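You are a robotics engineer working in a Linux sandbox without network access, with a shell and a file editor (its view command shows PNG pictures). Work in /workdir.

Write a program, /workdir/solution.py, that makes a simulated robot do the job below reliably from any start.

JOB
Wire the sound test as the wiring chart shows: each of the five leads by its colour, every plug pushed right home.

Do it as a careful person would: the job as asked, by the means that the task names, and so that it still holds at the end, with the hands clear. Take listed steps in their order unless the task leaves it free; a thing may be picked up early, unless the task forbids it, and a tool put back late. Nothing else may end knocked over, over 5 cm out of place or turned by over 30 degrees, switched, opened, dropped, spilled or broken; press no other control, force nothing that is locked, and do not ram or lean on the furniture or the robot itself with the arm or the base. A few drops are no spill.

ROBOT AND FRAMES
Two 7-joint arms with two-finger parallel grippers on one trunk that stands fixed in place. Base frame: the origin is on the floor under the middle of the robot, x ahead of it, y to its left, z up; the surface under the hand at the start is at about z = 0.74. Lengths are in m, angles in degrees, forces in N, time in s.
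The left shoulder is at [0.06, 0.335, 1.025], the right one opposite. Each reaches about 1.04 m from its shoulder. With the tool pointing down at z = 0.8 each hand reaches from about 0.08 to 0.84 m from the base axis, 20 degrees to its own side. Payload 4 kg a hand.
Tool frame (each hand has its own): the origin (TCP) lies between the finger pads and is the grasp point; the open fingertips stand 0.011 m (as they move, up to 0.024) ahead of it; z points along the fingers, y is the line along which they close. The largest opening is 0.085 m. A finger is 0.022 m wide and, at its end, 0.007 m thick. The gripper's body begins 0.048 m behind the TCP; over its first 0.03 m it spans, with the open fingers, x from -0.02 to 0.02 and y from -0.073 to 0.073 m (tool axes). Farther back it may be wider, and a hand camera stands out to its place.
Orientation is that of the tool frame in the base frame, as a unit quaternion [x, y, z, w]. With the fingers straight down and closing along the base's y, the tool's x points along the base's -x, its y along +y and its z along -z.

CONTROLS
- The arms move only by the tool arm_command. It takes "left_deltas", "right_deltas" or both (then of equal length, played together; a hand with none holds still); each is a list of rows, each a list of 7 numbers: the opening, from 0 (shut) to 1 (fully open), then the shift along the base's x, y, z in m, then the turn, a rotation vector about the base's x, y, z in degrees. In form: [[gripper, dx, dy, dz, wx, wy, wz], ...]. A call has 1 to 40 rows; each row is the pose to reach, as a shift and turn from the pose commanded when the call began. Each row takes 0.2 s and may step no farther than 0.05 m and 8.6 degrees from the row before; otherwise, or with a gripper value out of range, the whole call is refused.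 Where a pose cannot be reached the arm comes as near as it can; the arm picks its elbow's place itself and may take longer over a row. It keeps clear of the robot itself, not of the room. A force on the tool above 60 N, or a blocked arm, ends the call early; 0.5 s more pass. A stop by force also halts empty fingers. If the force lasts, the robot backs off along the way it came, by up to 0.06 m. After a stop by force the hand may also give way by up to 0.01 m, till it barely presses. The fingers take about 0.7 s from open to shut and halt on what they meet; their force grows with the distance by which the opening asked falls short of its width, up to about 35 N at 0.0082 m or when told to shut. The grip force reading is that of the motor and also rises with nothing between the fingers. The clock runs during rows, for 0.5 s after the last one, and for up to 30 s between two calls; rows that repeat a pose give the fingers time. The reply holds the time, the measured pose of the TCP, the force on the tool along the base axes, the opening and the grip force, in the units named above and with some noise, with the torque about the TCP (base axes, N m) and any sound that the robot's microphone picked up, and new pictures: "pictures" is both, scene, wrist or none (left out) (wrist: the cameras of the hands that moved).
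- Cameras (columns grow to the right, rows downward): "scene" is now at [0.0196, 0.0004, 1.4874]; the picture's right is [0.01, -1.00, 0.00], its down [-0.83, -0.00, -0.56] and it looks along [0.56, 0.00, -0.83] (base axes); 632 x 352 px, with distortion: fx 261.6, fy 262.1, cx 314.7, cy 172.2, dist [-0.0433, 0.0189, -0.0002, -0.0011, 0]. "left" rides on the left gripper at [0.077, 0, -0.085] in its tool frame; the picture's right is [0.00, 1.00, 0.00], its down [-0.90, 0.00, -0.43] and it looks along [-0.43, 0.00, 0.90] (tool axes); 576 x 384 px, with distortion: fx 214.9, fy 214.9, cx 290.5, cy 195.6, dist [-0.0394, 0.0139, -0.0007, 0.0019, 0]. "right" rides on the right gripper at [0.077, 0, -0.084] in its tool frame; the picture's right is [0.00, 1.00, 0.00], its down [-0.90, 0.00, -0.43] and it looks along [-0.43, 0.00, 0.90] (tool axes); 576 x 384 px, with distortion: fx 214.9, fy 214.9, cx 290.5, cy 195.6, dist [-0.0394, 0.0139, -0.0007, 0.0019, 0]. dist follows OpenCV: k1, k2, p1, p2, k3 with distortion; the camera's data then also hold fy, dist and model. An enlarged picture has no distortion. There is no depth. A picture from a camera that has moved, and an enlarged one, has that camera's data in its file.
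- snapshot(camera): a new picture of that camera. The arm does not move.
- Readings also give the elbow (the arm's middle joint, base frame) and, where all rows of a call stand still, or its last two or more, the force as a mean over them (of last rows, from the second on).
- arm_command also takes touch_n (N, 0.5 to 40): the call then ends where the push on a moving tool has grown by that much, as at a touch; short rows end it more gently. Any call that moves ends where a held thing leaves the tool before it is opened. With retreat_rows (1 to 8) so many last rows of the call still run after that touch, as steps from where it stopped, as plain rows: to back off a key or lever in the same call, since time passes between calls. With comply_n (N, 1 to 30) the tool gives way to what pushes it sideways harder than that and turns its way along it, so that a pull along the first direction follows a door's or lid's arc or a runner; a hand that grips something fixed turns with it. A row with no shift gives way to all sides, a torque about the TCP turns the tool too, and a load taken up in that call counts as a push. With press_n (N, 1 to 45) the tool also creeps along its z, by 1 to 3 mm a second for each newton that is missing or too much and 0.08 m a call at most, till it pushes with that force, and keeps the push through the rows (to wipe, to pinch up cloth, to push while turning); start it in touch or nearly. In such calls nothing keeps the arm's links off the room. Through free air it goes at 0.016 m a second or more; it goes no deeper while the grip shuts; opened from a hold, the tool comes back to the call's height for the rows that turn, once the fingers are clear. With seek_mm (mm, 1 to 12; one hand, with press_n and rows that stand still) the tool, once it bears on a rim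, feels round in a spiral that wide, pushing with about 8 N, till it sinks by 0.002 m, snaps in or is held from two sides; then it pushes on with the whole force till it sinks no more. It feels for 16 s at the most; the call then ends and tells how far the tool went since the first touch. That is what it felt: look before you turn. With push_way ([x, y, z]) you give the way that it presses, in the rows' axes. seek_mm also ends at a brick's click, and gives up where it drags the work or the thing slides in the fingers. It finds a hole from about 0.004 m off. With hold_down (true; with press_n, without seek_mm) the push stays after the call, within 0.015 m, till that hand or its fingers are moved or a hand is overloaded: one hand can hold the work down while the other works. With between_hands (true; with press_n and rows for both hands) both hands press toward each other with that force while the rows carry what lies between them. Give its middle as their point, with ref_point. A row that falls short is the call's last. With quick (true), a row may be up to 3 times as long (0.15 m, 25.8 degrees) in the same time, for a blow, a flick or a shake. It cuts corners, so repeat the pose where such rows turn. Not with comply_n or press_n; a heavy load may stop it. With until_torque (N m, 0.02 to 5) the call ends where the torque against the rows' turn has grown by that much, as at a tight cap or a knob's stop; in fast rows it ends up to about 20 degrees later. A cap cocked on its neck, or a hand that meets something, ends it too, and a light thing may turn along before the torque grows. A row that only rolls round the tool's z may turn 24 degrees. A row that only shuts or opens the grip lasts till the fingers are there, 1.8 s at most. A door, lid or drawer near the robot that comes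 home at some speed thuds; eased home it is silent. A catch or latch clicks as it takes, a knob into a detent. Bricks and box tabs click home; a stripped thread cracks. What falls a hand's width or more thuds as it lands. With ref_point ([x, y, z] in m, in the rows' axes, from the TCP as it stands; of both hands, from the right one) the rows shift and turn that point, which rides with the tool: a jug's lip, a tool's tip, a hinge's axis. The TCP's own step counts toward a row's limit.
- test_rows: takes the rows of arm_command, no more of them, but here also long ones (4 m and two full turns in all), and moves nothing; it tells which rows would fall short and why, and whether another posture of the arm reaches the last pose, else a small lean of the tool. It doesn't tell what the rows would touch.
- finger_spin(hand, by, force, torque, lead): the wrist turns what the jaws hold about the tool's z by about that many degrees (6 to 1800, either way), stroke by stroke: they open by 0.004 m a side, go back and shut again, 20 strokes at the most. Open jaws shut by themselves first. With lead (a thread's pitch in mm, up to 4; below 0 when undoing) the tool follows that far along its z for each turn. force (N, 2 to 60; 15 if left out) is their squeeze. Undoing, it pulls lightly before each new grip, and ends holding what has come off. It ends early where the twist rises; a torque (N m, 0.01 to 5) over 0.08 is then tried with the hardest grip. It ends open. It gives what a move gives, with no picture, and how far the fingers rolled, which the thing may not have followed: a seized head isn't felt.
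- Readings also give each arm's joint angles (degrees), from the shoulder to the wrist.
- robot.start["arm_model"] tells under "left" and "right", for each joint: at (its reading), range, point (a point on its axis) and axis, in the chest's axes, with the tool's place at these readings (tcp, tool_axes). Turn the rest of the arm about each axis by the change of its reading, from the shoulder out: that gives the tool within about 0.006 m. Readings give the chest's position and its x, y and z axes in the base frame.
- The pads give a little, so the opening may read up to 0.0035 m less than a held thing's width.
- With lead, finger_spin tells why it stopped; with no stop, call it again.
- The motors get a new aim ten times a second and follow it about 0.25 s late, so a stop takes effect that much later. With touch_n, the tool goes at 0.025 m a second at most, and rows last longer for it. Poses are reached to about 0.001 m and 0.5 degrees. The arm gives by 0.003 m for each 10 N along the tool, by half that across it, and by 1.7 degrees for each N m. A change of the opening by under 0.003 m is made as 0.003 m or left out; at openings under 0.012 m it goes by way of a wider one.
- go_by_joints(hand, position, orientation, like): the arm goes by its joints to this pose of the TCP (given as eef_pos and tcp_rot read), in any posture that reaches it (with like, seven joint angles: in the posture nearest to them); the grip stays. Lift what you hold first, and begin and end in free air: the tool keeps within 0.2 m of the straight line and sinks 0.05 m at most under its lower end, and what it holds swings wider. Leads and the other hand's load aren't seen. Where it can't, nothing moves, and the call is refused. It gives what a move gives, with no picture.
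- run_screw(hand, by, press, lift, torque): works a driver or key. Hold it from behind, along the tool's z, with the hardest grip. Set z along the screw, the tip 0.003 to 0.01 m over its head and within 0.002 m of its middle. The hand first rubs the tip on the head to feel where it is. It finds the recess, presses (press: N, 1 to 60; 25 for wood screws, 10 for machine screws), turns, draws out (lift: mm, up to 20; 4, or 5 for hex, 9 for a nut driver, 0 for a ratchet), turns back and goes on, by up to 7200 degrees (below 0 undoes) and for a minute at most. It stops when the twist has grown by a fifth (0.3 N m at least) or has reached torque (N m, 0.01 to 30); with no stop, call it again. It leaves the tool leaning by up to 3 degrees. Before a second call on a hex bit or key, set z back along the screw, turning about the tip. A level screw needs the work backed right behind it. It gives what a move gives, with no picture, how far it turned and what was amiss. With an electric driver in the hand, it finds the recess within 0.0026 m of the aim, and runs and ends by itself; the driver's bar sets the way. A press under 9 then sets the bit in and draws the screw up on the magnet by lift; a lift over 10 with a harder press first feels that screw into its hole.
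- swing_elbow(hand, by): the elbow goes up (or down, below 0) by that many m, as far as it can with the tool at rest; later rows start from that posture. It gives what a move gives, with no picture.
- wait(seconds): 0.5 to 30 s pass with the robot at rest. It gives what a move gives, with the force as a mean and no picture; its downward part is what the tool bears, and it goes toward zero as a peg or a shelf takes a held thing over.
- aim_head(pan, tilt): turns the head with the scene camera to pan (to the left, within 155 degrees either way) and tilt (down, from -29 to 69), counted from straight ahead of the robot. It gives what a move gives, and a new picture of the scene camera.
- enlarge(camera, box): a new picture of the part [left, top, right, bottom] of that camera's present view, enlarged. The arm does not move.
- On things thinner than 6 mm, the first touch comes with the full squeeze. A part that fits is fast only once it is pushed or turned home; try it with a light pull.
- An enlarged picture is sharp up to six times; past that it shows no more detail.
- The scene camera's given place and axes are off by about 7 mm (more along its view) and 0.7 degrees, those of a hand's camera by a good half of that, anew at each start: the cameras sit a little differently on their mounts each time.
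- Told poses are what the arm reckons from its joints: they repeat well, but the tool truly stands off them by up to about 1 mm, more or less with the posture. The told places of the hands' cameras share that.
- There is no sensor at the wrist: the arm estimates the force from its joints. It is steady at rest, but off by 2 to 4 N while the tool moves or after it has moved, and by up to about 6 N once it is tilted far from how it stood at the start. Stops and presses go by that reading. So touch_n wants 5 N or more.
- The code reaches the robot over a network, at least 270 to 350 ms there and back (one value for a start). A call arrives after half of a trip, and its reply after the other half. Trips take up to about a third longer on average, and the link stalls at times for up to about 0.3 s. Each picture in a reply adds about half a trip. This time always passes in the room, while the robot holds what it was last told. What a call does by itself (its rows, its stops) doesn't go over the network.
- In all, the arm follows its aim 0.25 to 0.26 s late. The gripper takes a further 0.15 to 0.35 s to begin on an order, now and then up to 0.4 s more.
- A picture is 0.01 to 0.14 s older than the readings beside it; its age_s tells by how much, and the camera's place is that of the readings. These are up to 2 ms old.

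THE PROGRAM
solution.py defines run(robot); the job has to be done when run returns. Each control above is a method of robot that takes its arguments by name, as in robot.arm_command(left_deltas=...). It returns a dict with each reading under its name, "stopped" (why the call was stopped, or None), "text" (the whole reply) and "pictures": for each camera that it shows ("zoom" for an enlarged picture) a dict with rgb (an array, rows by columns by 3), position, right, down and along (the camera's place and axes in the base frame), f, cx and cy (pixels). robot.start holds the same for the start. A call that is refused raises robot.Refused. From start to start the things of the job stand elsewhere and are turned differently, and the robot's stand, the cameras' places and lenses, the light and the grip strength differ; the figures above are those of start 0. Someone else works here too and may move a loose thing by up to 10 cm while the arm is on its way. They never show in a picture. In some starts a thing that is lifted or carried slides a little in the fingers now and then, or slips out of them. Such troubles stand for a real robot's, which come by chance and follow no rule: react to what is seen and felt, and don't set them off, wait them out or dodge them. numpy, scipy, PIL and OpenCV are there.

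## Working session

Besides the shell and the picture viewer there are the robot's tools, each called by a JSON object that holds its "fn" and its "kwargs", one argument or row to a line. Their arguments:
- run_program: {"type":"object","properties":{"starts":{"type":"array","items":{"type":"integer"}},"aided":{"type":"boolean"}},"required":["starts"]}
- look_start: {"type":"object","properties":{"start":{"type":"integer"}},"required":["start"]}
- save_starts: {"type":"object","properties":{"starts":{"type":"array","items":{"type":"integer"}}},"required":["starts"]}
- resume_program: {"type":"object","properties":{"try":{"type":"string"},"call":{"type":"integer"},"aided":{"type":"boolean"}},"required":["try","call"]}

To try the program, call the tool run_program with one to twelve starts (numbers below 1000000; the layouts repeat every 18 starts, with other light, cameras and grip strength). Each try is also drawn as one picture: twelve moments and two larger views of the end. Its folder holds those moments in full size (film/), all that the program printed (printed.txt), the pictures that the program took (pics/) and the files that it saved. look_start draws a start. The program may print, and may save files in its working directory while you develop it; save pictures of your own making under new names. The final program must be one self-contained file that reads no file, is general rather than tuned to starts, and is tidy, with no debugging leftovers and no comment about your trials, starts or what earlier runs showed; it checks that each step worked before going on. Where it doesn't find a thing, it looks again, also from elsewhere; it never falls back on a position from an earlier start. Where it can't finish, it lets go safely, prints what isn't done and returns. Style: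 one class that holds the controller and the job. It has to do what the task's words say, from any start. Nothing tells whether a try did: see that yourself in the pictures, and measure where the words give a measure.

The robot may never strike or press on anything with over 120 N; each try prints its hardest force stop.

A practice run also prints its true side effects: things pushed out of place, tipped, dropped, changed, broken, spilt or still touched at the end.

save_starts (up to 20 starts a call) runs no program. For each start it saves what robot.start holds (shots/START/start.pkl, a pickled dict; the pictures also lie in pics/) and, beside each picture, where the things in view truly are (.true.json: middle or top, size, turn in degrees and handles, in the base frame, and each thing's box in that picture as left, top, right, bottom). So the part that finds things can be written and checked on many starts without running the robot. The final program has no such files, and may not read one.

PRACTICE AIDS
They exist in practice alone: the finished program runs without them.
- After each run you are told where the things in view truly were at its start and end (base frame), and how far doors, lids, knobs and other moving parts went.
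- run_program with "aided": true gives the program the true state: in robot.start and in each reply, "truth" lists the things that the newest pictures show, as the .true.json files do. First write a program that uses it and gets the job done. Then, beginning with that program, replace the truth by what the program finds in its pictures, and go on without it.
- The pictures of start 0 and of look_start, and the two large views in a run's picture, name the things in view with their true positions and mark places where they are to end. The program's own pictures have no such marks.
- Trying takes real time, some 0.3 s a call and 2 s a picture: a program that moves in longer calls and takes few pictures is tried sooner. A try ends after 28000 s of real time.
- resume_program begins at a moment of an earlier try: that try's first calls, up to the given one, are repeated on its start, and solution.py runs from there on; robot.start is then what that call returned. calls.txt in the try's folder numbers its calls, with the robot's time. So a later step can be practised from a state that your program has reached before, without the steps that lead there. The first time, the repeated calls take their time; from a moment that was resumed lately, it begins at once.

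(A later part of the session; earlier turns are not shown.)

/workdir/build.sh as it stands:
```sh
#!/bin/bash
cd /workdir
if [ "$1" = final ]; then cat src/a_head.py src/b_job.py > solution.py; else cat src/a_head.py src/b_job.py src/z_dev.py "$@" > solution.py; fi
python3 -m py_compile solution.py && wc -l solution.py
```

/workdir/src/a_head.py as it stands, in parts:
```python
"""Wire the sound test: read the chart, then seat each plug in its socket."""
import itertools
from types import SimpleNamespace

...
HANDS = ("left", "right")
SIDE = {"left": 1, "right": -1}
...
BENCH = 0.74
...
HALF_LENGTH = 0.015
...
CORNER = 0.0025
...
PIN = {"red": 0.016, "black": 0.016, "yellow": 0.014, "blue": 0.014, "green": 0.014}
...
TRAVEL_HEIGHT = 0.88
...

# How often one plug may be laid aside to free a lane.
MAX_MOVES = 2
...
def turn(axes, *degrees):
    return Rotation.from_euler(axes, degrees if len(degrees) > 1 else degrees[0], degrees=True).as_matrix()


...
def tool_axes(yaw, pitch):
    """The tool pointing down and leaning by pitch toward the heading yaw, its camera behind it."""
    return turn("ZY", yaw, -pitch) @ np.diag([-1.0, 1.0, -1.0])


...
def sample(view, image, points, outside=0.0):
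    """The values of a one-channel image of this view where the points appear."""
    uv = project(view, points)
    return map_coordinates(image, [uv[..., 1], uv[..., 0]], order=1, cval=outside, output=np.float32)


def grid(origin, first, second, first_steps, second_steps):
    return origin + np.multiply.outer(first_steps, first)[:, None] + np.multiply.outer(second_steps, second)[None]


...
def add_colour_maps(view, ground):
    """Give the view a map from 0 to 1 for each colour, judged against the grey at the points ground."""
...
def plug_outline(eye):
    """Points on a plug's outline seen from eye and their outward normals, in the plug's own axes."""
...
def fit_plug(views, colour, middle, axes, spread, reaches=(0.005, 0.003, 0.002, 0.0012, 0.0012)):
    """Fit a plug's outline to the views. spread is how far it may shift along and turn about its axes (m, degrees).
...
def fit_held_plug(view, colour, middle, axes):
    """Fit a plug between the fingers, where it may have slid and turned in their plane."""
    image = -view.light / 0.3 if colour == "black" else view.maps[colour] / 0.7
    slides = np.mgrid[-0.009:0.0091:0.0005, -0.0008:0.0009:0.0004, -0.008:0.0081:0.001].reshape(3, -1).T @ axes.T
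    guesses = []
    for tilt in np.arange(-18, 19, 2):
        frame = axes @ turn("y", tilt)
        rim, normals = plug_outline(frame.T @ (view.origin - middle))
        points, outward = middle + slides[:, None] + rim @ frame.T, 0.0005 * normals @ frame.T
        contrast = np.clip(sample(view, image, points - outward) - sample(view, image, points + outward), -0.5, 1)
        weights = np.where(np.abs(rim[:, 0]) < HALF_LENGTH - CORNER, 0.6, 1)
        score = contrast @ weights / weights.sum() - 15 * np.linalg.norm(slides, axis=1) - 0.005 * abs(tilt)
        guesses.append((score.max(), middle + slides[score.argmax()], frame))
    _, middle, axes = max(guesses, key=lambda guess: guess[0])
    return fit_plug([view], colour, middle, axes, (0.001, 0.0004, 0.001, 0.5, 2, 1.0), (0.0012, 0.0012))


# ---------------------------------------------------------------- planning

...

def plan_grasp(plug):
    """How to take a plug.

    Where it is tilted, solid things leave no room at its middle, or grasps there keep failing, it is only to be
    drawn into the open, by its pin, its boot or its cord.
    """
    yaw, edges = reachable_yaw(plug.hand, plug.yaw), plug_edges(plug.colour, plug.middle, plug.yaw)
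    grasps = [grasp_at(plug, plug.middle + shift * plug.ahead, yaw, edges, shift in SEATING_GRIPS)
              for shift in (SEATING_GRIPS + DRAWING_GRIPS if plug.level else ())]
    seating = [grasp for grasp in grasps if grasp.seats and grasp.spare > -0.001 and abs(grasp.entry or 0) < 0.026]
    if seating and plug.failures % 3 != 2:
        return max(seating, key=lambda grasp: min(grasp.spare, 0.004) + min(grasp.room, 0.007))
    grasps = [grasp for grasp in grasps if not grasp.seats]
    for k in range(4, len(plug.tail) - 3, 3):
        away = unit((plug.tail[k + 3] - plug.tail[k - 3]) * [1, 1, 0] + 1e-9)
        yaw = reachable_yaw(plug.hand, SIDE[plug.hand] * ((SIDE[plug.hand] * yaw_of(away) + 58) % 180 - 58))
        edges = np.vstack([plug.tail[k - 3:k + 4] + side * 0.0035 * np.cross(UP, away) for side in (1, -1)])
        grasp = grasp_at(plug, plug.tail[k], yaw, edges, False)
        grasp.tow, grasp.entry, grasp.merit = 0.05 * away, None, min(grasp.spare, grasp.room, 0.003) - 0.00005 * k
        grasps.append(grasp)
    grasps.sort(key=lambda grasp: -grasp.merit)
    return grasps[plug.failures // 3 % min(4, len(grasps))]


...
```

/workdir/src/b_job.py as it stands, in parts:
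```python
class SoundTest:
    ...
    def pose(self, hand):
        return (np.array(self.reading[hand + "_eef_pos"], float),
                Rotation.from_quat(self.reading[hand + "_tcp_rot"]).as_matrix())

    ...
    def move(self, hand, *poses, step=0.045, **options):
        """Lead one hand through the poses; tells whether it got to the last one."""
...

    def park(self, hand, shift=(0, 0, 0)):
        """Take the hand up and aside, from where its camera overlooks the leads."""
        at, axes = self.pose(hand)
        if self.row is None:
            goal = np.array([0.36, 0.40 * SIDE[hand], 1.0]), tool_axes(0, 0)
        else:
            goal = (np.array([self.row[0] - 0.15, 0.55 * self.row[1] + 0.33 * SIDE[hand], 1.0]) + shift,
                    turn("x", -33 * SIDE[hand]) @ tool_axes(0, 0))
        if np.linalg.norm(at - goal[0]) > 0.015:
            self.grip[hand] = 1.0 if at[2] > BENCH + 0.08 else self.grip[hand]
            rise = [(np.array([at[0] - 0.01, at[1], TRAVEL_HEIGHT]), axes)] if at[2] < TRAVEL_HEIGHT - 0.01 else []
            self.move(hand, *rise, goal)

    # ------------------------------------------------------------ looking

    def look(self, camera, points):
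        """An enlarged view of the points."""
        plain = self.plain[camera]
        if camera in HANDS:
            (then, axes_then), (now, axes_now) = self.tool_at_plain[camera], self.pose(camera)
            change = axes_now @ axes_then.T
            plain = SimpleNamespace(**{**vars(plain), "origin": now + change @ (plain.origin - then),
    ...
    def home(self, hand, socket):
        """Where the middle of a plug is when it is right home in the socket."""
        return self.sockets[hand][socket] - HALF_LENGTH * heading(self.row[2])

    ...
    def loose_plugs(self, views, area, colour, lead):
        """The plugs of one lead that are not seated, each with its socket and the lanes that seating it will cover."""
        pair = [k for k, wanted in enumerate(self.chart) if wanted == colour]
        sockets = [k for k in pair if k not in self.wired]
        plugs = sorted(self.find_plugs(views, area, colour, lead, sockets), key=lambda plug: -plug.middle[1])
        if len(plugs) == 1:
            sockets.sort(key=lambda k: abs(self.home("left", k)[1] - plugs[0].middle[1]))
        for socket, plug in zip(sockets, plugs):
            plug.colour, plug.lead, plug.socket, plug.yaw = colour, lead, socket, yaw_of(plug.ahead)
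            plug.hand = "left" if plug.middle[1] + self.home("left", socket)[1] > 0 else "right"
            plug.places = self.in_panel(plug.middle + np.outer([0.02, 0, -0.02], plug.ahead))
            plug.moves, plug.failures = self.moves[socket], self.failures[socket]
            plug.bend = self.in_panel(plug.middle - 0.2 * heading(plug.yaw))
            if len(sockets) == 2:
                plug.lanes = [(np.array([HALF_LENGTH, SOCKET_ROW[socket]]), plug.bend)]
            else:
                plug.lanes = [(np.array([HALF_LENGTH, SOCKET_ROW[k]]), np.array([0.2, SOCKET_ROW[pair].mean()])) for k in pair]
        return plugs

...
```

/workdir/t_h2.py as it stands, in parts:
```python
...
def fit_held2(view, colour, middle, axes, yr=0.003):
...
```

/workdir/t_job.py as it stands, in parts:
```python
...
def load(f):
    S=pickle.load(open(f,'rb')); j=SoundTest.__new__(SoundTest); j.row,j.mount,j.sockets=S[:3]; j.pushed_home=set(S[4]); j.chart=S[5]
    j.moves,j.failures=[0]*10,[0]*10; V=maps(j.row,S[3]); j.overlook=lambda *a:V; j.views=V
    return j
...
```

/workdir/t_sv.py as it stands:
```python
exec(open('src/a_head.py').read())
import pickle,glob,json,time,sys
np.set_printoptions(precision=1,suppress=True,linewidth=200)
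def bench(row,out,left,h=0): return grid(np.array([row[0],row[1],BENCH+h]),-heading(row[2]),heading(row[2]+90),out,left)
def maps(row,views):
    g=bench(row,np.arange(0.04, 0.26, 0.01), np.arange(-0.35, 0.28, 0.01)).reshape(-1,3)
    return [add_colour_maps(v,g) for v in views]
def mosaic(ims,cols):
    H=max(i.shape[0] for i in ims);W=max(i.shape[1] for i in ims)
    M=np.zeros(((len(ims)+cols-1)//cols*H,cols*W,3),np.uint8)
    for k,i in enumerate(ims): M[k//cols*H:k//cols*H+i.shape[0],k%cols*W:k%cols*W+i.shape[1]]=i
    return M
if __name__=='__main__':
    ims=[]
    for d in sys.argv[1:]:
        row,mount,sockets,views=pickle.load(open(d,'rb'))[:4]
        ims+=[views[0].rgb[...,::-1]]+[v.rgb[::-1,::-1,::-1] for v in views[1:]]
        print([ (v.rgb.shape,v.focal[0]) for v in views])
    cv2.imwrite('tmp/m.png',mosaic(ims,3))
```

```bash
cd /workdir && cat > t_h3.py <<'E'
exec(open('t_h2.py').read().split("if __name__=='__main__':\n  for f")[0])
import glob
for d in sys.argv[1:]:
    S=pickle.load(open(d+'/survey1.pkl','rb')); R={'left':[],'right':[]}
    for f in sorted(glob.glob(d+'/hold*.pkl')):
        v,hold,at,axes,truth,socket=pickle.load(open(f,'rb'))
        if len(R[hold.hand])>=3: continue
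        m=at+axes@hold.middle; a=axes@hold.ahead; F=np.c_[a,axes[:,1],np.cross(a,axes[:,1])]
        add_colour_maps(v,grid(m,a,axes[:,1],np.linspace(-.04,-.025,4),np.linspace(-.025,.025,11)))
        t=min([t for t in truth if t['name']==hold.colour+' plug'],key=lambda t:np.linalg.norm(t['centre']-m)); tl=np.radians(t['tilt']-90)
        dd=np.array([np.cos(tl),0,np.sin(tl)]); P=PIN[hold.colour]; tm=t['centre']-dd*(P-.01)/2
        m2,F2,match=fit_held2(v,hold.colour,m,F)
        R[hold.hand].append([(m2-tm)[1]*1000,(m2-at)@axes[:,1]*1000])
    txt=d[5:]
    for h in HANDS:
        so=S[2][h]; y0=so[0,1]*1000; base=y0-((y0-20+25)%50-25)
        err=so[:,1]*1000-(base-np.cumsum([0,50,75,50,50,50,72,50,50,83]))
        near=err[:5] if h=='left' else err[5:]
        txt+=f' | {h[0]} sock err {near.mean():.1f} hold err,y {np.mean(R[h],0) if R[h] else None} mount y {S[1][h][0]*1000:.1f}'
    print(txt,flush=True)
E
python3 t_h3.py runs/019_start*
```

```text
019_start28 | l sock err 0.3 hold err,y [0.8 0.9] mount y -0.6 | r sock err 0.9 hold err,y [1.4 1.6] mount y 1.0
019_start30 | l sock err 0.3 hold err,y [0.6 0.7] mount y 0.3 | r sock err 0.9 hold err,y [1.1 0.6] mount y 2.7
019_start31 | l sock err 1.3 hold err,y [1.6 1.3] mount y -1.8 | r sock err 0.5 hold err,y [0.6 0.5] mount y 0.3
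019_start34 | l sock err 1.5 hold err,y [1.5 0.9] mount y 0.8 | r sock err 0.9 hold err,y [1.4 1. ] mount y -3.7
019_start36 | l sock err 0.8 hold err,y [0.7 0.9] mount y 2.1 | r sock err 0.2 hold err,y [0.1 0. ] mount y -0.8
019_start37 | l sock err -0.3 hold err,y [ 0.1 -0.1] mount y -1.7 | r sock err 1.0 hold err,y [1.1 1.1] mount y -0.4
019_start38 | l sock err -0.1 hold err,y [-0.1  0.3] mount y -2.8 | r sock err -0.8 hold err,y [-0.9 -0.9] mount y 1.6
019_start39 | l sock err -0.3 hold err,y [-0.3  0.6] mount y -2.7 | r sock err -0.2 hold err,y [-0.3 -0.5] mount y 2.5
019_start40 | l sock err 0.1 hold err,y [0.5 0.3] mount y 1.5 | r sock err 1.9 hold err,y [1.7 1.5] mount y 3.0
019_start41 | l sock err 0.9 hold err,y [0.6 0.7] mount y 4.7 | r sock err 2.2 hold err,y [2.6 1.9] mount y -1.2
019_start42 | l sock err 0.4 hold err,y [0.4 0. ] mount y 1.9 | r sock err 0.3 hold err,y [0.7 0.9] mount y -2.4
019_start53 | l sock err 1.0 hold err,y [1.3 0.9] mount y 5.3 | r sock err 0.6 hold err,y [0.5 0.6] mount y 1.7
```

```bash
cd /workdir && python3 - <<'E'
import pickle,glob
for f in sorted(glob.glob('shots/*/start.pkl'))[:20]:
    d=pickle.load(open(f,'rb')); print(f,d['left_eef_pos'],d['left_joint angles'],d['right_eef_pos'],d['right_joint angles'])
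E
cp src/a_head.py tmp/a_head_v4.py; cp src/b_job.py tmp/b_job_v4.py; sed -n 440,452p src/a_head.py
```

```text
shots/0/start.pkl [0.4286, 0.1663, 1.1115] [-1.0, 15.1, -33.6, 79.6, 8.3, 87.8, 148.0] [0.4428, -0.1243, 1.0708] [1.5, 21.4, -39.4, 80.6, 13.4, 82.7, 139.5]
shots/1/start.pkl [0.4291, 0.1649, 1.1015] [2.9, 14.5, -28.1, 81.2, 6.8, 85.9, 149.2] [0.5036, -0.2044, 1.0232] [-13.2, 28.9, -46.6, 82.0, 21.0, 78.1, 145.9]
shots/10/start.pkl [0.5207, 0.1553, 1.0286] [0.5, 30.1, -34.5, 74.8, 16.8, 80.0, 145.8] [0.4104, -0.2075, 1.1231] [-33.6, 22.0, -77.5, 82.4, 21.4, 92.3, 138.1]
shots/11/start.pkl [0.4508, 0.3033, 1.0416] [-21.7, 14.9, -32.8, 92.6, 8.4, 74.9, 167.7] [0.4443, -0.119, 1.0459] [5.0, 21.9, -34.7, 83.5, 12.5, 78.5, 139.7]
shots/12/start.pkl [0.4094, 0.2087, 1.1006] [-32.2, 19.3, -70.9, 86.5, 18.2, 87.1, 141.5] [0.4248, -0.1752, 1.1103] [-14.3, 17.4, -51.6, 80.7, 13.6, 88.2, 143.7]
shots/13/start.pkl [0.4731, 0.2671, 1.0691] [-24.3, 20.9, -47.5, 83.6, 15.4, 82.3, 156.6] [0.4406, -0.1302, 1.0864] [4.8, 19.3, -33.0, 78.9, 10.4, 84.9, 142.7]
shots/14/start.pkl [0.4204, 0.1863, 1.1046] [-4.0, 12.7, -32.8, 83.4, 6.9, 85.9, 151.3] [0.4211, -0.1854, 1.1004] [-15.3, 15.8, -49.5, 83.7, 12.0, 85.8, 146.2]
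shots/15/start.pkl [0.4238, 0.1782, 1.0898] [-1.0, 13.6, -30.4, 84.9, 6.9, 83.4, 150.4] [0.4994, -0.2158, 1.0449] [-22.0, 32.4, -62.7, 80.3, 28.6, 84.1, 140.3]
shots/16/start.pkl [0.4052, 0.2174, 1.0881] [-2.6, 8.3, -24.0, 90.6, 3.4, 81.8, 158.3] [0.4991, -0.215, 1.0578] [-19.2, 29.6, -56.6, 78.4, 24.4, 84.7, 144.0]
shots/17/start.pkl [0.4442, 0.1183, 1.0364] [7.4, 21.6, -31.0, 84.9, 11.3, 76.7, 140.8] [0.4545, -0.2986, 1.0711] [-45.3, 33.4, -84.5, 86.9, 33.2, 89.5, 141.6]
shots/2/start.pkl [0.4455, 0.313, 1.0542] [-49.0, 39.0, -92.6, 91.2, 39.1, 90.6, 136.1] [0.519, -0.1612, 1.0278] [-2.5, 30.5, -38.6, 75.7, 18.8, 80.1, 144.6]
shots/3/start.pkl [0.4455, 0.1142, 1.0823] [10.2, 20.4, -28.2, 77.3, 9.5, 84.7, 142.3] [0.4924, -0.2299, 1.06] [-26.1, 32.3, -67.6, 80.0, 29.7, 86.8, 140.5]
shots/4/start.pkl [0.4071, 0.2135, 1.1248] [2.9, 7.9, -18.3, 83.9, 2.4, 88.5, 158.8] [0.4311, -0.159, 1.0588] [-7.9, 19.2, -45.1, 86.9, 13.7, 79.6, 141.9]
shots/5/start.pkl [0.4594, 0.2907, 1.0708] [-8.7, 13.6, -18.3, 87.0, 4.3, 80.0, 170.1] [0.4447, -0.116, 1.1127] [9.3, 19.9, -30.0, 72.6, 9.9, 89.9, 142.1]
shots/6/start.pkl [0.4183, 0.193, 1.0716] [-2.8, 12.3, -29.6, 89.6, 6.2, 79.8, 152.6] [0.4246, -0.1772, 1.0633] [-11.9, 17.1, -46.2, 88.7, 12.5, 79.5, 144.7]
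shots/7/start.pkl [0.4941, 0.2264, 1.0395] [-17.9, 26.7, -49.0, 82.6, 20.1, 79.7, 148.5] [0.4166, -0.1943, 1.1099] [-23.3, 17.3, -60.1, 83.2, 14.9, 88.0, 143.8]
shots/8/start.pkl [0.4335, 0.1519, 1.1162] [8.8, 15.3, -22.9, 77.1, 5.9, 88.9, 148.9] [0.4155, -0.1973, 1.0797] [-29.7, 22.2, -71.5, 88.4, 21.1, 84.4, 137.5]
shots/9/start.pkl [0.4063, 0.2141, 1.1183] [-13.0, 9.7, -37.8, 84.7, 5.9, 87.7, 155.4] [0.4406, -0.1317, 1.0928] [5.0, 18.9, -32.5, 78.1, 10.1, 85.9, 143.2]

def find_lump(points):
    """Where a lead's points lie as thick as a plug, however it is tilted, and its direction from the cord; or None."""
    counts = cKDTree(points).query_ball_point(points, 0.007, return_length=True)
    if counts.max(initial=0) < 110:
        return None
    middle = points[np.linalg.norm(points - points[counts.argmax()], axis=1) < 0.016].mean(0)
    ring = points[np.abs(np.linalg.norm(points - middle, axis=1) - 0.029) < 0.004]
    return (middle, unit(middle - np.median(ring, 0))) if len(ring) else None


def plug_edges(colour, middle, yaw, behind=0.045):
    """Points along both upper edges of a level plug, from its pin's tip to this far behind its middle."""
```

```bash
cd /workdir && python3 - <<'E'
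s=open('src/a_head.py').read()
s=s.replace("import itertools\n","import contextlib\nimport itertools\n",1)
s=s.replace("""# How often one plug may be laid aside""","""# An arm's joint angles with its elbow out to the side, from where the hand reaches along the whole row.
POSTURE = (-69, 48, -89, 105, 18, 65, 158)

# How often one plug may be laid aside""",1)
old=s[s.index("    slides = np.mgrid[-0.009:0.0091:0.0005, -0.0008"):s.index("# ---------------------------------------------------------------- planning")]
new='''    slides = np.mgrid[-0.009:0.0091:0.0005, -0.003:0.0031:0.0005, -0.008:0.0081:0.001].reshape(3, -1).T
    unlikely = 15 * np.linalg.norm(slides * [1, 0.3, 1], axis=1)
    places = middle + slides @ axes.T
    guesses = []
    for tilt in np.arange(-18, 19, 2):
        frame = axes @ turn("y", tilt)
        rim, normals = plug_outline(frame.T @ (view.origin - middle))
        points, outward = places[:, None] + rim @ frame.T, 0.0005 * normals @ frame.T
        contrast = np.clip(sample(view, image, points - outward) - sample(view, image, points + outward), -0.5, 1)
        weights = np.where(np.abs(rim[:, 0]) < HALF_LENGTH - CORNER, 0.6, 1)
        score = contrast @ weights / weights.sum() - unlikely - 0.005 * abs(tilt)
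        guesses.append((score.max(), places[score.argmax()], frame))
    _, middle, axes = max(guesses, key=lambda guess: guess[0])
    return fit_plug([view], colour, middle, axes, (0.001, 0.0006, 0.001, 0.5, 2, 1.0), (0.0012, 0.0012))


'''
s=s.replace(old,new)
open('src/a_head.py','w').write(s)
s=open('src/b_job.py').read()
old=s[s.index("    def park(self"):s.index("    # ------------------------------------------------------------ looking")]
new='''    def take_posture(self, hand, at, axes):
        """Go to a pose in free air by the joints, so that the elbow ends out to the side."""
        with contextlib.suppress(self.robot.Refused):
            self.reading = self.robot.go_by_joints(hand=hand, position=at.tolist(), like=list(POSTURE),
                                                   orientation=Rotation.from_matrix(axes).as_quat().tolist())

    def park(self, hand, shift=(0, 0, 0)):
        """Take the hand up and aside, from where its camera overlooks the leads."""
        if self.row is None:
            goal = np.array([0.36, 0.40 * SIDE[hand], 1.0]), tool_axes(0, 0)
            self.take_posture(hand, *goal)
        else:
            goal = (np.array([self.row[0] - 0.15, 0.55 * self.row[1] + 0.33 * SIDE[hand], 1.0]) + shift,
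                    turn("x", -33 * SIDE[hand]) @ tool_axes(0, 0))
        at, axes = self.pose(hand)
        if np.linalg.norm(at - goal[0]) > 0.015:
            self.grip[hand] = 1.0 if at[2] > BENCH + 0.08 else self.grip[hand]
            rise = [(np.array([at[0] - 0.01, at[1], TRAVEL_HEIGHT]), axes)] if at[2] < TRAVEL_HEIGHT - 0.01 else []
            if self.move(hand, *rise, goal) and abs(self.reading[hand + "_joint angles"][1] - POSTURE[1]) > 35:
                self.take_posture(hand, *goal)

'''
s=s.replace(old,new)
s=s.replace('''            plug.hand = "left" if plug.middle[1] + self.home("left", socket)[1] > 0 else "right"
''','''            plug.moves, plug.failures = self.moves[socket], self.failures[socket]
            plug.hand = choose_hand(plug, self.home("left", socket))
''')
s=s.replace('''            plug.moves, plug.failures = self.moves[socket], self.failures[socket]
            plug.bend''','''            plug.bend''')
open('src/b_job.py','w').write(s)
s=open('src/a_head.py').read()
s=s.replace('''def plan_grasp(plug):''','''def choose_hand(plug, home):
    """The hand on the side of the plug and its home; where both hands reach, they take turns if it keeps failing."""
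    nearer = 0 if plug.middle[1] + home[1] > 0 else 1
    shared = max(abs(plug.middle[1]), abs(home[1])) < 0.13
    return HANDS[(nearer + shared * (plug.failures // 3)) % 2]


def plan_grasp(plug):''',1)
open('src/a_head.py','w').write(s)
E
./build.sh src/y_dev.py
```

```text
1319 solution.py
```

{"fn": "run_program", "kwargs": {
  "starts": [38,41,43,44,45,46,47,48,49,50,51,52],
  "aided": true
}}

```text
start 38: the program ran to its end; ended at 541 s after 271 calls; force stops 0; side effects: none; picture: runs/022_start38/film.png
truly, at the start (base frame, m): red lead middle [0.355, 0.227, 0.743]; red plug middle [0.482, 0.225, 0.747], turned -103.0 degrees; red plug middle [0.47, 0.172, 0.747], turned -103.0 degrees; black lead middle [0.354, 0.31, 0.743]; black plug middle [0.478, 0.338, 0.747], turned -89.0 degrees; black plug middle [0.478, 0.284, 0.747], turned -89.0 degrees; yellow lead middle [0.38, 0.013, 0.743]; yellow plug middle [0.499, -0.035, 0.747], turned -122.0 degrees; yellow plug middle [0.463, -0.076, 0.747], turned -122.0 degrees; blue lead middle [0.388, 0.075, 0.744]; blue plug middle [0.507, 0.109, 0.747], turned -84.0 degrees; blue plug middle [0.514, 0.057, 0.747], turned -88.0 degrees; green lead middle [0.32, -0.181, 0.743]; green plug middle [0.444, -0.161, 0.747], turned -93.0 degrees; green plug middle [0.441, -0.215, 0.747], turned -93.0 degrees; pressure peg middle [0.434, -0.4, 0.769], turned -90.0 degrees
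truly, at the end (base frame, m): red lead middle [0.444, 0.23, 0.76]; red plug middle [0.56, 0.32, 0.78], turned -90.0 degrees; red plug middle [0.56, 0.145, 0.78], turned -90.0 degrees; black lead middle [0.439, 0.235, 0.759]; black plug middle [0.56, 0.27, 0.78], turned -90.0 degrees; black plug middle [0.56, 0.195, 0.78], turned -90.0 degrees; yellow lead middle [0.451, -0.017, 0.761]; yellow plug middle [0.559, 0.095, 0.78], turned -90.0 degrees; yellow plug middle [0.559, -0.127, 0.78], turned -90.0 degrees; blue lead middle [0.44, 0.024, 0.758]; blue plug middle [0.559, 0.045, 0.78], turned -90.0 degrees; blue plug middle [0.559, -0.027, 0.78], turned -90.0 degrees; green lead middle [0.441, -0.142, 0.76]; green plug middle [0.559, -0.077, 0.78], turned -90.0 degrees; green plug middle [0.559, -0.21, 0.78], turned -90.0 degrees; pressure peg middle [0.434, -0.4, 0.769], turned -90.0 degrees
wired 10 rounds 14 real 807

start 41: the program ran to its end; ended at 748 s after 372 calls; force stops 0; side effects: none; picture: runs/022_start41/film.png
truly, at the start (base frame, m): red lead middle [0.431, 0.211, 0.744]; red plug middle [0.553, 0.192, 0.747], turned -109.0 degrees; red plug middle [0.54, 0.142, 0.747], turned -109.0 degrees; black lead middle [0.442, 0.298, 0.744]; black plug middle [0.561, 0.351, 0.747], turned -76.0 degrees; black plug middle [0.564, 0.298, 0.747], turned -80.0 degrees; yellow lead middle [0.435, -0.123, 0.745]; yellow plug middle [0.536, -0.048, 0.747], turned -62.0 degrees; yellow plug middle [0.558, -0.098, 0.747], turned -68.0 degrees; blue lead middle [0.419, 0.052, 0.743]; blue plug middle [0.544, 0.049, 0.747], turned -104.0 degrees; blue plug middle [0.532, -0.004, 0.747], turned -104.0 degrees; green lead middle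 [0.387, -0.15, 0.744]; green plug middle [0.508, -0.184, 0.747], turned -111.0 degrees; green plug middle [0.483, -0.228, 0.747], turned -121.0 degrees; pressure peg middle [0.438, -0.4, 0.769], turned -90.0 degrees
truly, at the end (base frame, m): red lead middle [0.495, 0.233, 0.759]; red plug middle [0.61, 0.32, 0.78], turned -90.0 degrees; red plug middle [0.61, 0.145, 0.78], turned -90.0 degrees; black lead middle [0.5, 0.216, 0.764]; black plug middle [0.61, 0.195, 0.78], turned -91.0 degrees; black plug middle [0.61, 0.27, 0.78], turned -35.0 degrees; yellow lead middle [0.5, -0.019, 0.762]; yellow plug middle [0.609, 0.095, 0.78], turned -90.0 degrees; yellow plug middle [0.609, -0.127, 0.78], turned -91.0 degrees; blue lead middle [0.489, 0.019, 0.758]; blue plug middle [0.609, 0.045, 0.78], turned -90.0 degrees; blue plug middle [0.609, -0.027, 0.78], turned -91.0 degrees; green lead middle [0.491, -0.143, 0.759]; green plug middle [0.609, -0.077, 0.78], turned -90.0 degrees; green plug middle [0.609, -0.21, 0.78], turned -91.0 degrees; pressure peg middle [0.484, -0.4, 0.769], turned -90.0 degrees
wired 10 rounds 22 real 1069

start 43: the program ran to its end; ended at 571 s after 284 calls; force stops 0; side effects: none; picture: runs/022_start43/film.png
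truly, at the start (base frame, m): red lead middle [0.398, 0.107, 0.743]; red plug middle [0.523, 0.127, 0.747], turned -92.0 degrees; red plug middle [0.52, 0.073, 0.747], turned -93.0 degrees; black lead middle [0.375, 0.319, 0.743]; black plug middle [0.501, 0.312, 0.747], turned -106.0 degrees; black plug middle [0.486, 0.26, 0.747], turned -106.0 degrees; yellow lead middle [0.351, -0.159, 0.744]; yellow plug middle [0.464, -0.095, 0.747], turned -69.0 degrees; yellow plug middle [0.471, -0.146, 0.747], turned -69.0 degrees; blue lead middle [0.376, 0.045, 0.744]; blue plug middle [0.5, 0.035, 0.747], turned -105.0 degrees; blue plug middle [0.486, -0.018, 0.747], turned -106.0 degrees; green lead middle [0.397, -0.218, 0.743]; green plug middle [0.521, -0.202, 0.747], turned -92.0 degrees; green plug middle [0.517, -0.256, 0.747], turned -96.0 degrees; pressure peg middle [0.434, -0.45, 0.769], turned -90.0 degrees
truly, at the end (base frame, m): red lead middle [0.444, 0.182, 0.761]; red plug middle [0.56, 0.27, 0.78], turned -90.0 degrees; red plug middle [0.56, 0.095, 0.78], turned -90.0 degrees; black lead middle [0.439, 0.187, 0.76]; black plug middle [0.56, 0.22, 0.78], turned -90.0 degrees; black plug middle [0.56, 0.145, 0.78], turned -90.0 degrees; yellow lead middle [0.45, -0.066, 0.762]; yellow plug middle [0.559, 0.045, 0.78], turned -90.0 degrees; yellow plug middle [0.559, -0.177, 0.78], turned -90.0 degrees; blue lead middle [0.439, -0.03, 0.759]; blue plug middle [0.559, -0.005, 0.78], turned -90.0 degrees; blue plug middle [0.559, -0.077, 0.78], turned -90.0 degrees; green lead middle [0.441, -0.196, 0.76]; green plug middle [0.559, -0.127, 0.78], turned -90.0 degrees; green plug middle [0.559, -0.26, 0.78], turned -90.0 degrees; pressure peg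 middle [0.434, -0.45, 0.769], turned -90.0 degrees
wired 10 rounds 15 real 802

start 44: the program ran to its end; ended at 610 s after 294 calls; force stops 0; side effects: none; picture: runs/022_start44/film.png
truly, at the start (base frame, m): red lead middle [0.448, 0.161, 0.743]; red plug middle [0.573, 0.182, 0.747], turned -92.0 degrees; red plug middle [0.571, 0.128, 0.747], turned -92.0 degrees; black lead middle [0.406, 0.237, 0.743]; black plug middle [0.525, 0.278, 0.747], turned -83.0 degrees; black plug middle [0.531, 0.225, 0.747], turned -83.0 degrees; yellow lead middle [0.383, -0.072, 0.744]; yellow plug middle [0.507, -0.058, 0.747], turned -93.0 degrees; yellow plug middle [0.502, -0.111, 0.747], turned -96.0 degrees; blue lead middle [0.386, -0.018, 0.743]; blue plug middle [0.49, 0.051, 0.747], turned -65.0 degrees; blue plug middle [0.509, 0.005, 0.747], turned -77.0 degrees; green lead middle [0.423, -0.276, 0.743]; green plug middle [0.518, -0.194, 0.747], turned -62.0 degrees; green plug middle [0.544, -0.242, 0.747], turned -62.0 degrees; pressure peg middle [0.484, -0.45, 0.769], turned -90.0 degrees
truly, at the end (base frame, m): red lead middle [0.494, 0.181, 0.76]; red plug middle [0.61, 0.27, 0.78], turned -90.0 degrees; red plug middle [0.61, 0.095, 0.78], turned -90.0 degrees; black lead middle [0.489, 0.185, 0.759]; black plug middle [0.61, 0.22, 0.78], turned -90.0 degrees; black plug middle [0.61, 0.145, 0.78], turned -90.0 degrees; yellow lead middle [0.504, -0.055, 0.758]; yellow plug middle [0.609, 0.045, 0.78], turned -90.0 degrees; yellow plug middle [0.609, -0.177, 0.78], turned -90.0 degrees; blue lead middle [0.515, -0.073, 0.762]; blue plug middle [0.609, -0.005, 0.78], turned -90.0 degrees; blue plug middle [0.609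, -0.077, 0.78], turned -90.0 degrees; green lead middle [0.491, -0.193, 0.759]; green plug middle [0.609, -0.127, 0.78], turned -90.0 degrees; green plug middle [0.609, -0.26, 0.78], turned -91.0 degrees; pressure peg middle [0.484, -0.45, 0.769], turned -90.0 degrees
wired 10 rounds 15 real 883

start 45: the program ran to its end; ended at 666 s after 323 calls; force stops 1, the hardest at 60 N; side effects: none; picture: runs/022_start45/film.png
truly, at the start (base frame, m): red lead middle [0.443, 0.122, 0.743]; red plug middle [0.563, 0.164, 0.747], turned -83.0 degrees; red plug middle [0.569, 0.111, 0.747], turned -83.0 degrees; black lead middle [0.393, 0.287, 0.743]; black plug middle [0.519, 0.269, 0.747], turned -110.0 degrees; black plug middle [0.5, 0.218, 0.747], turned -110.0 degrees; yellow lead middle [0.426, -0.109, 0.744]; yellow plug middle [0.551, -0.096, 0.747], turned -96.0 degrees; yellow plug middle [0.545, -0.149, 0.747], turned -96.0 degrees; blue lead middle [0.412, -0.036, 0.743]; blue plug middle [0.528, 0.014, 0.747], turned -79.0 degrees; blue plug middle [0.538, -0.039, 0.747], turned -79.0 degrees; green lead middle [0.321, -0.139, 0.742]; green plug middle [0.445, -0.117, 0.747], turned -94.0 degrees; green plug middle [0.442, -0.171, 0.747], turned -93.0 degrees; pressure peg middle [0.53, -0.45, 0.769], turned -90.0 degrees
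truly, at the end (base frame, m): red lead middle [0.494, 0.182, 0.761]; red plug middle [0.61, 0.27, 0.78], turned -90.0 degrees; red plug middle [0.61, 0.095, 0.78], turned -90.0 degrees; black lead middle [0.494, 0.188, 0.761]; black plug middle [0.61, 0.145, 0.78], turned -90.0 degrees; black plug middle [0.61, 0.22, 0.78], turned -90.0 degrees; yellow lead middle [0.5, -0.066, 0.762]; yellow plug middle [0.609, 0.045, 0.78], turned -90.0 degrees; yellow plug middle [0.609, -0.177, 0.78], turned -90.0 degrees; blue lead middle [0.489, -0.032, 0.758]; blue plug middle [0.609, -0.005, 0.78], turned -90.0 degrees; blue plug middle [0.609, -0.077, 0.78], turned -90.0 degrees; green lead middle [0.491, -0.197, 0.76]; green plug middle [0.609, -0.127, 0.78], turned -90.0 degrees; green plug middle [0.609, -0.26, 0.78], turned -90.0 degrees; pressure peg middle [0.484, -0.45, 0.769], turned -90.0 degrees
wired 10 rounds 17 real 940

start 46: the program ran to its end; ended at 564 s after 271 calls; force stops 0; side effects: none; picture: runs/022_start46/film.png
truly, at the start (base frame, m): red lead middle [0.442, 0.064, 0.743]; red plug middle [0.565, 0.094, 0.747], turned -88.0 degrees; red plug middle [0.566, 0.04, 0.747], turned -88.0 degrees; black lead middle [0.411, 0.232, 0.743]; black plug middle [0.526, 0.18, 0.747], turned -126.0 degrees; black plug middle [0.494, 0.137, 0.747], turned -127.0 degrees; yellow lead middle [0.458, -0.163, 0.743]; yellow plug middle [0.58, -0.136, 0.747], turned -90.0 degrees; yellow plug middle [0.581, -0.19, 0.747], turned -90.0 degrees; blue lead middle [0.479, -0.019, 0.743]; blue plug middle [0.602, -0.043, 0.747], turned -113.0 degrees; blue plug middle [0.581, -0.093, 0.747], turned -113.0 degrees; green lead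 middle [0.459, -0.258, 0.743]; green plug middle [0.58, -0.226, 0.747], turned -88.0 degrees; green plug middle [0.582, -0.28, 0.747], turned -88.0 degrees; pressure peg middle [0.488, -0.5, 0.769], turned -90.0 degrees
truly, at the end (base frame, m): red lead middle [0.544, 0.132, 0.762]; red plug middle [0.66, 0.22, 0.78], turned -90.0 degrees; red plug middle [0.66, 0.045, 0.78], turned -90.0 degrees; black lead middle [0.54, 0.148, 0.759]; black plug middle [0.66, 0.17, 0.78], turned -90.0 degrees; black plug middle [0.66, 0.095, 0.78], turned -90.0 degrees; yellow lead middle [0.551, -0.115, 0.759]; yellow plug middle [0.659, -0.005, 0.78], turned -90.0 degrees; yellow plug middle [0.659, -0.227, 0.78], turned -90.0 degrees; blue lead middle [0.538, -0.093, 0.76]; blue plug middle [0.659, -0.055, 0.78], turned -90.0 degrees; blue plug middle [0.659, -0.127, 0.78], turned -90.0 degrees; green lead middle [0.541, -0.245, 0.76]; green plug middle [0.659, -0.177, 0.78], turned -90.0 degrees; green plug middle [0.659, -0.31, 0.78], turned -90.0 degrees; pressure peg middle [0.534, -0.5, 0.769], turned -90.0 degrees
wired 10 rounds 14 real 829

start 47: the program ran to its end; ended at 551 s after 272 calls; force stops 0; side effects: none; picture: runs/022_start47/film.png
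truly, at the start (base frame, m): red lead middle [0.461, 0.224, 0.744]; red plug middle [0.588, 0.209, 0.747], turned -110.0 degrees; red plug middle [0.568, 0.158, 0.747], turned -106.0 degrees; black lead middle [0.438, 0.23, 0.744]; black plug middle [0.523, 0.32, 0.747], turned -61.0 degrees; black plug middle [0.559, 0.278, 0.747], turned -56.0 degrees; yellow lead middle [0.473, -0.019, 0.745]; yellow plug middle [0.601, -0.035, 0.747], turned -106.0 degrees; yellow plug middle [0.575, -0.083, 0.747], turned -105.0 degrees; blue lead middle [0.481, 0.036, 0.743]; blue plug middle [0.589, 0.099, 0.747], turned -72.0 degrees; blue plug middle [0.606, 0.048, 0.747], turned -75.0 degrees; green lead middle [0.461, -0.17, 0.743]; green plug middle [0.587, -0.168, 0.747], turned -101.0 degrees; green plug middle [0.576, -0.221, 0.747], turned -101.0 degrees; pressure peg middle [0.488, -0.4, 0.769], turned -90.0 degrees
truly, at the end (base frame, m): red lead middle [0.544, 0.233, 0.76]; red plug middle [0.66, 0.32, 0.78], turned -90.0 degrees; red plug middle [0.66, 0.145, 0.78], turned -90.0 degrees; black lead middle [0.541, 0.216, 0.759]; black plug middle [0.66, 0.27, 0.78], turned -90.0 degrees; black plug middle [0.66, 0.195, 0.78], turned -90.0 degrees; yellow lead middle [0.551, -0.017, 0.762]; yellow plug middle [0.659, 0.095, 0.78], turned -90.0 degrees; yellow plug middle [0.659, -0.127, 0.78], turned -90.0 degrees; blue lead middle [0.54, 0.025, 0.759]; blue plug middle [0.659, 0.045, 0.78], turned -90.0 degrees; blue plug middle [0.659, -0.027, 0.78], turned -90.0 degrees; green lead middle [0.541, -0.141, 0.76]; green plug middle [0.659, -0.077, 0.78], turned -90.0 degrees; green plug middle [0.659, -0.21, 0.78], turned -90.0 degrees; pressure peg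 middle [0.534, -0.4, 0.769], turned -90.0 degrees
wired 10 rounds 13 real 786

start 48: the program ran to its end; ended at 578 s after 259 calls; force stops 0; side effects: none; picture: runs/022_start48/film.png
truly, at the start (base frame, m): red lead middle [0.34, 0.117, 0.743]; red plug middle [0.459, 0.161, 0.747], turned -82.0 degrees; red plug middle [0.466, 0.107, 0.747], turned -82.0 degrees; black lead middle [0.351, 0.256, 0.743]; black plug middle [0.466, 0.309, 0.747], turned -78.0 degrees; black plug middle [0.478, 0.256, 0.747], turned -78.0 degrees; yellow lead middle [0.385, -0.076, 0.743]; yellow plug middle [0.51, -0.063, 0.747], turned -96.0 degrees; yellow plug middle [0.504, -0.116, 0.747], turned -96.0 degrees; blue lead middle [0.378, 0.031, 0.743]; blue plug middle [0.499, 0.065, 0.747], turned -87.0 degrees; blue plug middle [0.502, 0.011, 0.747], turned -87.0 degrees; green lead middle [0.361, -0.216, 0.743]; green plug middle [0.485, -0.2, 0.747], turned -95.0 degrees; green plug middle [0.48, -0.254, 0.747], turned -95.0 degrees; pressure peg middle [0.434, -0.45, 0.769], turned -90.0 degrees
truly, at the end (base frame, m): red lead middle [0.445, 0.184, 0.759]; red plug middle [0.56, 0.27, 0.78], turned -90.0 degrees; red plug middle [0.56, 0.095, 0.78], turned -91.0 degrees; black lead middle [0.438, 0.181, 0.761]; black plug middle [0.56, 0.22, 0.78], turned -90.0 degrees; black plug middle [0.56, 0.145, 0.78], turned -90.0 degrees; yellow lead middle [0.42, -0.007, 0.752]; yellow plug middle [0.559, 0.045, 0.78], turned -90.0 degrees; yellow plug middle [0.505, -0.116, 0.747], turned -113.0 degrees; blue lead middle [0.408, -0.051, 0.752]; blue plug middle [0.47, 0.06, 0.747], turned -63.0 degrees; blue plug middle [0.559,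 -0.077, 0.78], turned -90.0 degrees; green lead middle [0.441, -0.196, 0.761]; green plug middle [0.559, -0.127, 0.78], turned -90.0 degrees; green plug middle [0.559, -0.26, 0.78], turned -90.0 degrees; pressure peg middle [0.434, -0.45, 0.769], turned -90.0 degrees
Not finished: no loose plug is to be seen. Sockets from the left that are empty: [6, 9]; wired, but not checked by a last push: [1, 2, 3, 4, 5, 7, 8, 10]
wired 8 rounds 24 real 869

start 49: the program ran to its end; ended at 532 s after 272 calls; force stops 0; side effects: none; picture: runs/022_start49/film.png
truly, at the start (base frame, m): red lead middle [0.367, 0.146, 0.743]; red plug middle [0.489, 0.182, 0.747], turned -86.0 degrees; red plug middle [0.493, 0.128, 0.747], turned -86.0 degrees; black lead middle [0.366, 0.293, 0.743]; black plug middle [0.492, 0.281, 0.747], turned -108.0 degrees; black plug middle [0.476, 0.229, 0.747], turned -108.0 degrees; yellow lead middle [0.359, -0.101, 0.743]; yellow plug middle [0.485, -0.094, 0.747], turned -100.0 degrees; yellow plug middle [0.476, -0.148, 0.747], turned -100.0 degrees; blue lead middle [0.327, 0.041, 0.743]; blue plug middle [0.452, 0.043, 0.747], turned -101.0 degrees; blue plug middle [0.442, -0.01, 0.747], turned -101.0 degrees; green lead middle [0.397, -0.189, 0.743]; green plug middle [0.521, -0.212, 0.747], turned -113.0 degrees; green plug middle [0.5, -0.262, 0.747], turned -113.0 degrees; pressure peg middle [0.434, -0.45, 0.769], turned -90.0 degrees
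truly, at the end (base frame, m): red lead middle [0.444, 0.181, 0.76]; red plug middle [0.56, 0.27, 0.78], turned -90.0 degrees; red plug middle [0.56, 0.095, 0.78], turned -90.0 degrees; black lead middle [0.439, 0.192, 0.759]; black plug middle [0.56, 0.22, 0.78], turned -90.0 degrees; black plug middle [0.56, 0.145, 0.78], turned -90.0 degrees; yellow lead middle [0.451, -0.067, 0.762]; yellow plug middle [0.559, 0.045, 0.78], turned -90.0 degrees; yellow plug middle [0.559, -0.177, 0.78], turned -90.0 degrees; blue lead middle [0.44, -0.027, 0.759]; blue plug middle [0.559, -0.005, 0.78], turned -90.0 degrees; blue plug middle [0.559, -0.077, 0.78], turned -90.0 degrees; green lead middle [0.441, -0.192, 0.76]; green plug middle [0.559, -0.127, 0.78], turned -90.0 degrees; green plug middle [0.559, -0.26, 0.78], turned -90.0 degrees; pressure peg middle [0.434, -0.45, 0.769], turned -90.0 degrees
wired 10 rounds 14 real 765

start 50: the program ran to its end; ended at 528 s after 258 calls; force stops 0; side effects: none; picture: runs/022_start50/film.png
truly, at the start (base frame, m): red lead middle [0.374, 0.139, 0.743]; red plug middle [0.501, 0.132, 0.747], turned -105.0 degrees; red plug middle [0.486, 0.08, 0.747], turned -105.0 degrees; black lead middle [0.343, 0.226, 0.743]; black plug middle [0.454, 0.287, 0.747], turned -73.0 degrees; black plug middle [0.469, 0.235, 0.747], turned -74.0 degrees; yellow lead middle [0.349, -0.103, 0.743]; yellow plug middle [0.473, -0.116, 0.747], turned -108.0 degrees; yellow plug middle [0.457, -0.167, 0.747], turned -108.0 degrees; blue lead middle [0.352, -0.018, 0.743]; blue plug middle [0.473, 0.018, 0.747], turned -86.0 degrees; blue plug middle [0.477, -0.036, 0.747], turned -86.0 degrees; green lead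 middle [0.4, -0.272, 0.743]; green plug middle [0.523, -0.244, 0.747], turned -90.0 degrees; green plug middle [0.523, -0.298, 0.747], turned -90.0 degrees; pressure peg middle [0.434, -0.45, 0.769], turned -90.0 degrees
truly, at the end (base frame, m): red lead middle [0.444, 0.182, 0.762]; red plug middle [0.56, 0.27, 0.78], turned -90.0 degrees; red plug middle [0.56, 0.095, 0.78], turned -90.0 degrees; black lead middle [0.44, 0.198, 0.759]; black plug middle [0.56, 0.22, 0.78], turned -90.0 degrees; black plug middle [0.56, 0.145, 0.78], turned -90.0 degrees; yellow lead middle [0.45, -0.066, 0.763]; yellow plug middle [0.559, 0.045, 0.78], turned -90.0 degrees; yellow plug middle [0.559, -0.177, 0.78], turned -90.0 degrees; blue lead middle [0.439, -0.049, 0.759]; blue plug middle [0.559, -0.005, 0.78], turned -90.0 degrees; blue plug middle [0.559, -0.077, 0.78], turned -90.0 degrees; green lead middle [0.441, -0.191, 0.761]; green plug middle [0.559, -0.127, 0.78], turned -90.0 degrees; green plug middle [0.559, -0.26, 0.78], turned -90.0 degrees; pressure peg middle [0.434, -0.45, 0.769], turned -90.0 degrees
wired 10 rounds 13 real 753

start 51: the program ran to its end; ended at 539 s after 264 calls; force stops 0; side effects: none; picture: runs/022_start51/film.png
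truly, at the start (base frame, m): red lead middle [0.486, 0.135, 0.743]; red plug middle [0.603, 0.183, 0.747], turned -80.0 degrees; red plug middle [0.613, 0.13, 0.747], turned -80.0 degrees; black lead middle [0.439, 0.263, 0.743]; black plug middle [0.561, 0.297, 0.747], turned -87.0 degrees; black plug middle [0.564, 0.243, 0.747], turned -87.0 degrees; yellow lead middle [0.489, -0.156, 0.743]; yellow plug middle [0.607, -0.116, 0.747], turned -84.0 degrees; yellow plug middle [0.613, -0.17, 0.747], turned -84.0 degrees; blue lead middle [0.471, 0.002, 0.743]; blue plug middle [0.584, 0.056, 0.747], turned -77.0 degrees; blue plug middle [0.596, 0.003, 0.747], turned -77.0 degrees; green lead middle [0.418, -0.233, 0.743]; green plug middle [0.542, -0.213, 0.747], turned -93.0 degrees; green plug middle [0.539, -0.267, 0.747], turned -93.0 degrees; pressure peg middle [0.534, -0.45, 0.769], turned -90.0 degrees
truly, at the end (base frame, m): red lead middle [0.544, 0.18, 0.759]; red plug middle [0.66, 0.27, 0.78], turned -90.0 degrees; red plug middle [0.66, 0.095, 0.78], turned -90.0 degrees; black lead middle [0.538, 0.179, 0.76]; black plug middle [0.66, 0.22, 0.78], turned -90.0 degrees; black plug middle [0.66, 0.145, 0.78], turned -90.0 degrees; yellow lead middle [0.551, -0.07, 0.76]; yellow plug middle [0.659, 0.045, 0.78], turned -90.0 degrees; yellow plug middle [0.659, -0.177, 0.78], turned -90.0 degrees; blue lead middle [0.547, -0.061, 0.776]; blue plug middle [0.659, -0.005, 0.78], turned -90.0 degrees; blue plug middle [0.659, -0.077, 0.78], turned -90.0 degrees; green lead middle [0.541, -0.195, 0.76]; green plug middle [0.659, -0.127, 0.78], turned -90.0 degrees; green plug middle [0.659, -0.26, 0.78], turned -90.0 degrees; pressure peg middle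 [0.534, -0.45, 0.769], turned -90.0 degrees
wired 10 rounds 14 real 808

start 52: the program ran to its end; ended at 554 s after 270 calls; force stops 0; side effects: none; picture: runs/022_start52/film.png
truly, at the start (base frame, m): red lead middle [0.398, 0.081, 0.744]; red plug middle [0.518, 0.123, 0.747], turned -82.0 degrees; red plug middle [0.523, 0.069, 0.747], turned -85.0 degrees; black lead middle [0.364, 0.255, 0.743]; black plug middle [0.49, 0.265, 0.747], turned -98.0 degrees; black plug middle [0.483, 0.212, 0.747], turned -98.0 degrees; yellow lead middle [0.317, -0.1, 0.743]; yellow plug middle [0.441, -0.08, 0.747], turned -94.0 degrees; yellow plug middle [0.437, -0.134, 0.747], turned -94.0 degrees; blue lead middle [0.353, 0.018, 0.743]; blue plug middle [0.478, 0.027, 0.747], turned -97.0 degrees; blue plug middle [0.472, -0.026, 0.747], turned -100.0 degrees; green lead middle [0.391, -0.234, 0.743]; green plug middle [0.515, -0.254, 0.747], turned -112.0 degrees; green plug middle [0.495, -0.304, 0.747], turned -112.0 degrees; pressure peg middle [0.434, -0.45, 0.769], turned -90.0 degrees
truly, at the end (base frame, m): red lead middle [0.47, 0.134, 0.768]; red plug middle [0.56, 0.27, 0.78], turned -90.0 degrees; red plug middle [0.56, 0.095, 0.78], turned -90.0 degrees; black lead middle [0.441, 0.179, 0.755]; black plug middle [0.56, 0.22, 0.78], turned -90.0 degrees; black plug middle [0.56, 0.145, 0.78], turned -90.0 degrees; yellow lead middle [0.451, -0.065, 0.761]; yellow plug middle [0.559, 0.045, 0.78], turned -90.0 degrees; yellow plug middle [0.559, -0.177, 0.78], turned -90.0 degrees; blue lead middle [0.446, -0.015, 0.758]; blue plug middle [0.559, -0.005, 0.78], turned -90.0 degrees; blue plug middle [0.559, -0.077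, 0.78], turned -90.0 degrees; green lead middle [0.441, -0.192, 0.76]; green plug middle [0.559, -0.127, 0.78], turned -90.0 degrees; green plug middle [0.559, -0.26, 0.78], turned -90.0 degrees; pressure peg middle [0.434, -0.45, 0.769], turned -90.0 degrees
wired 10 rounds 14 real 822
```

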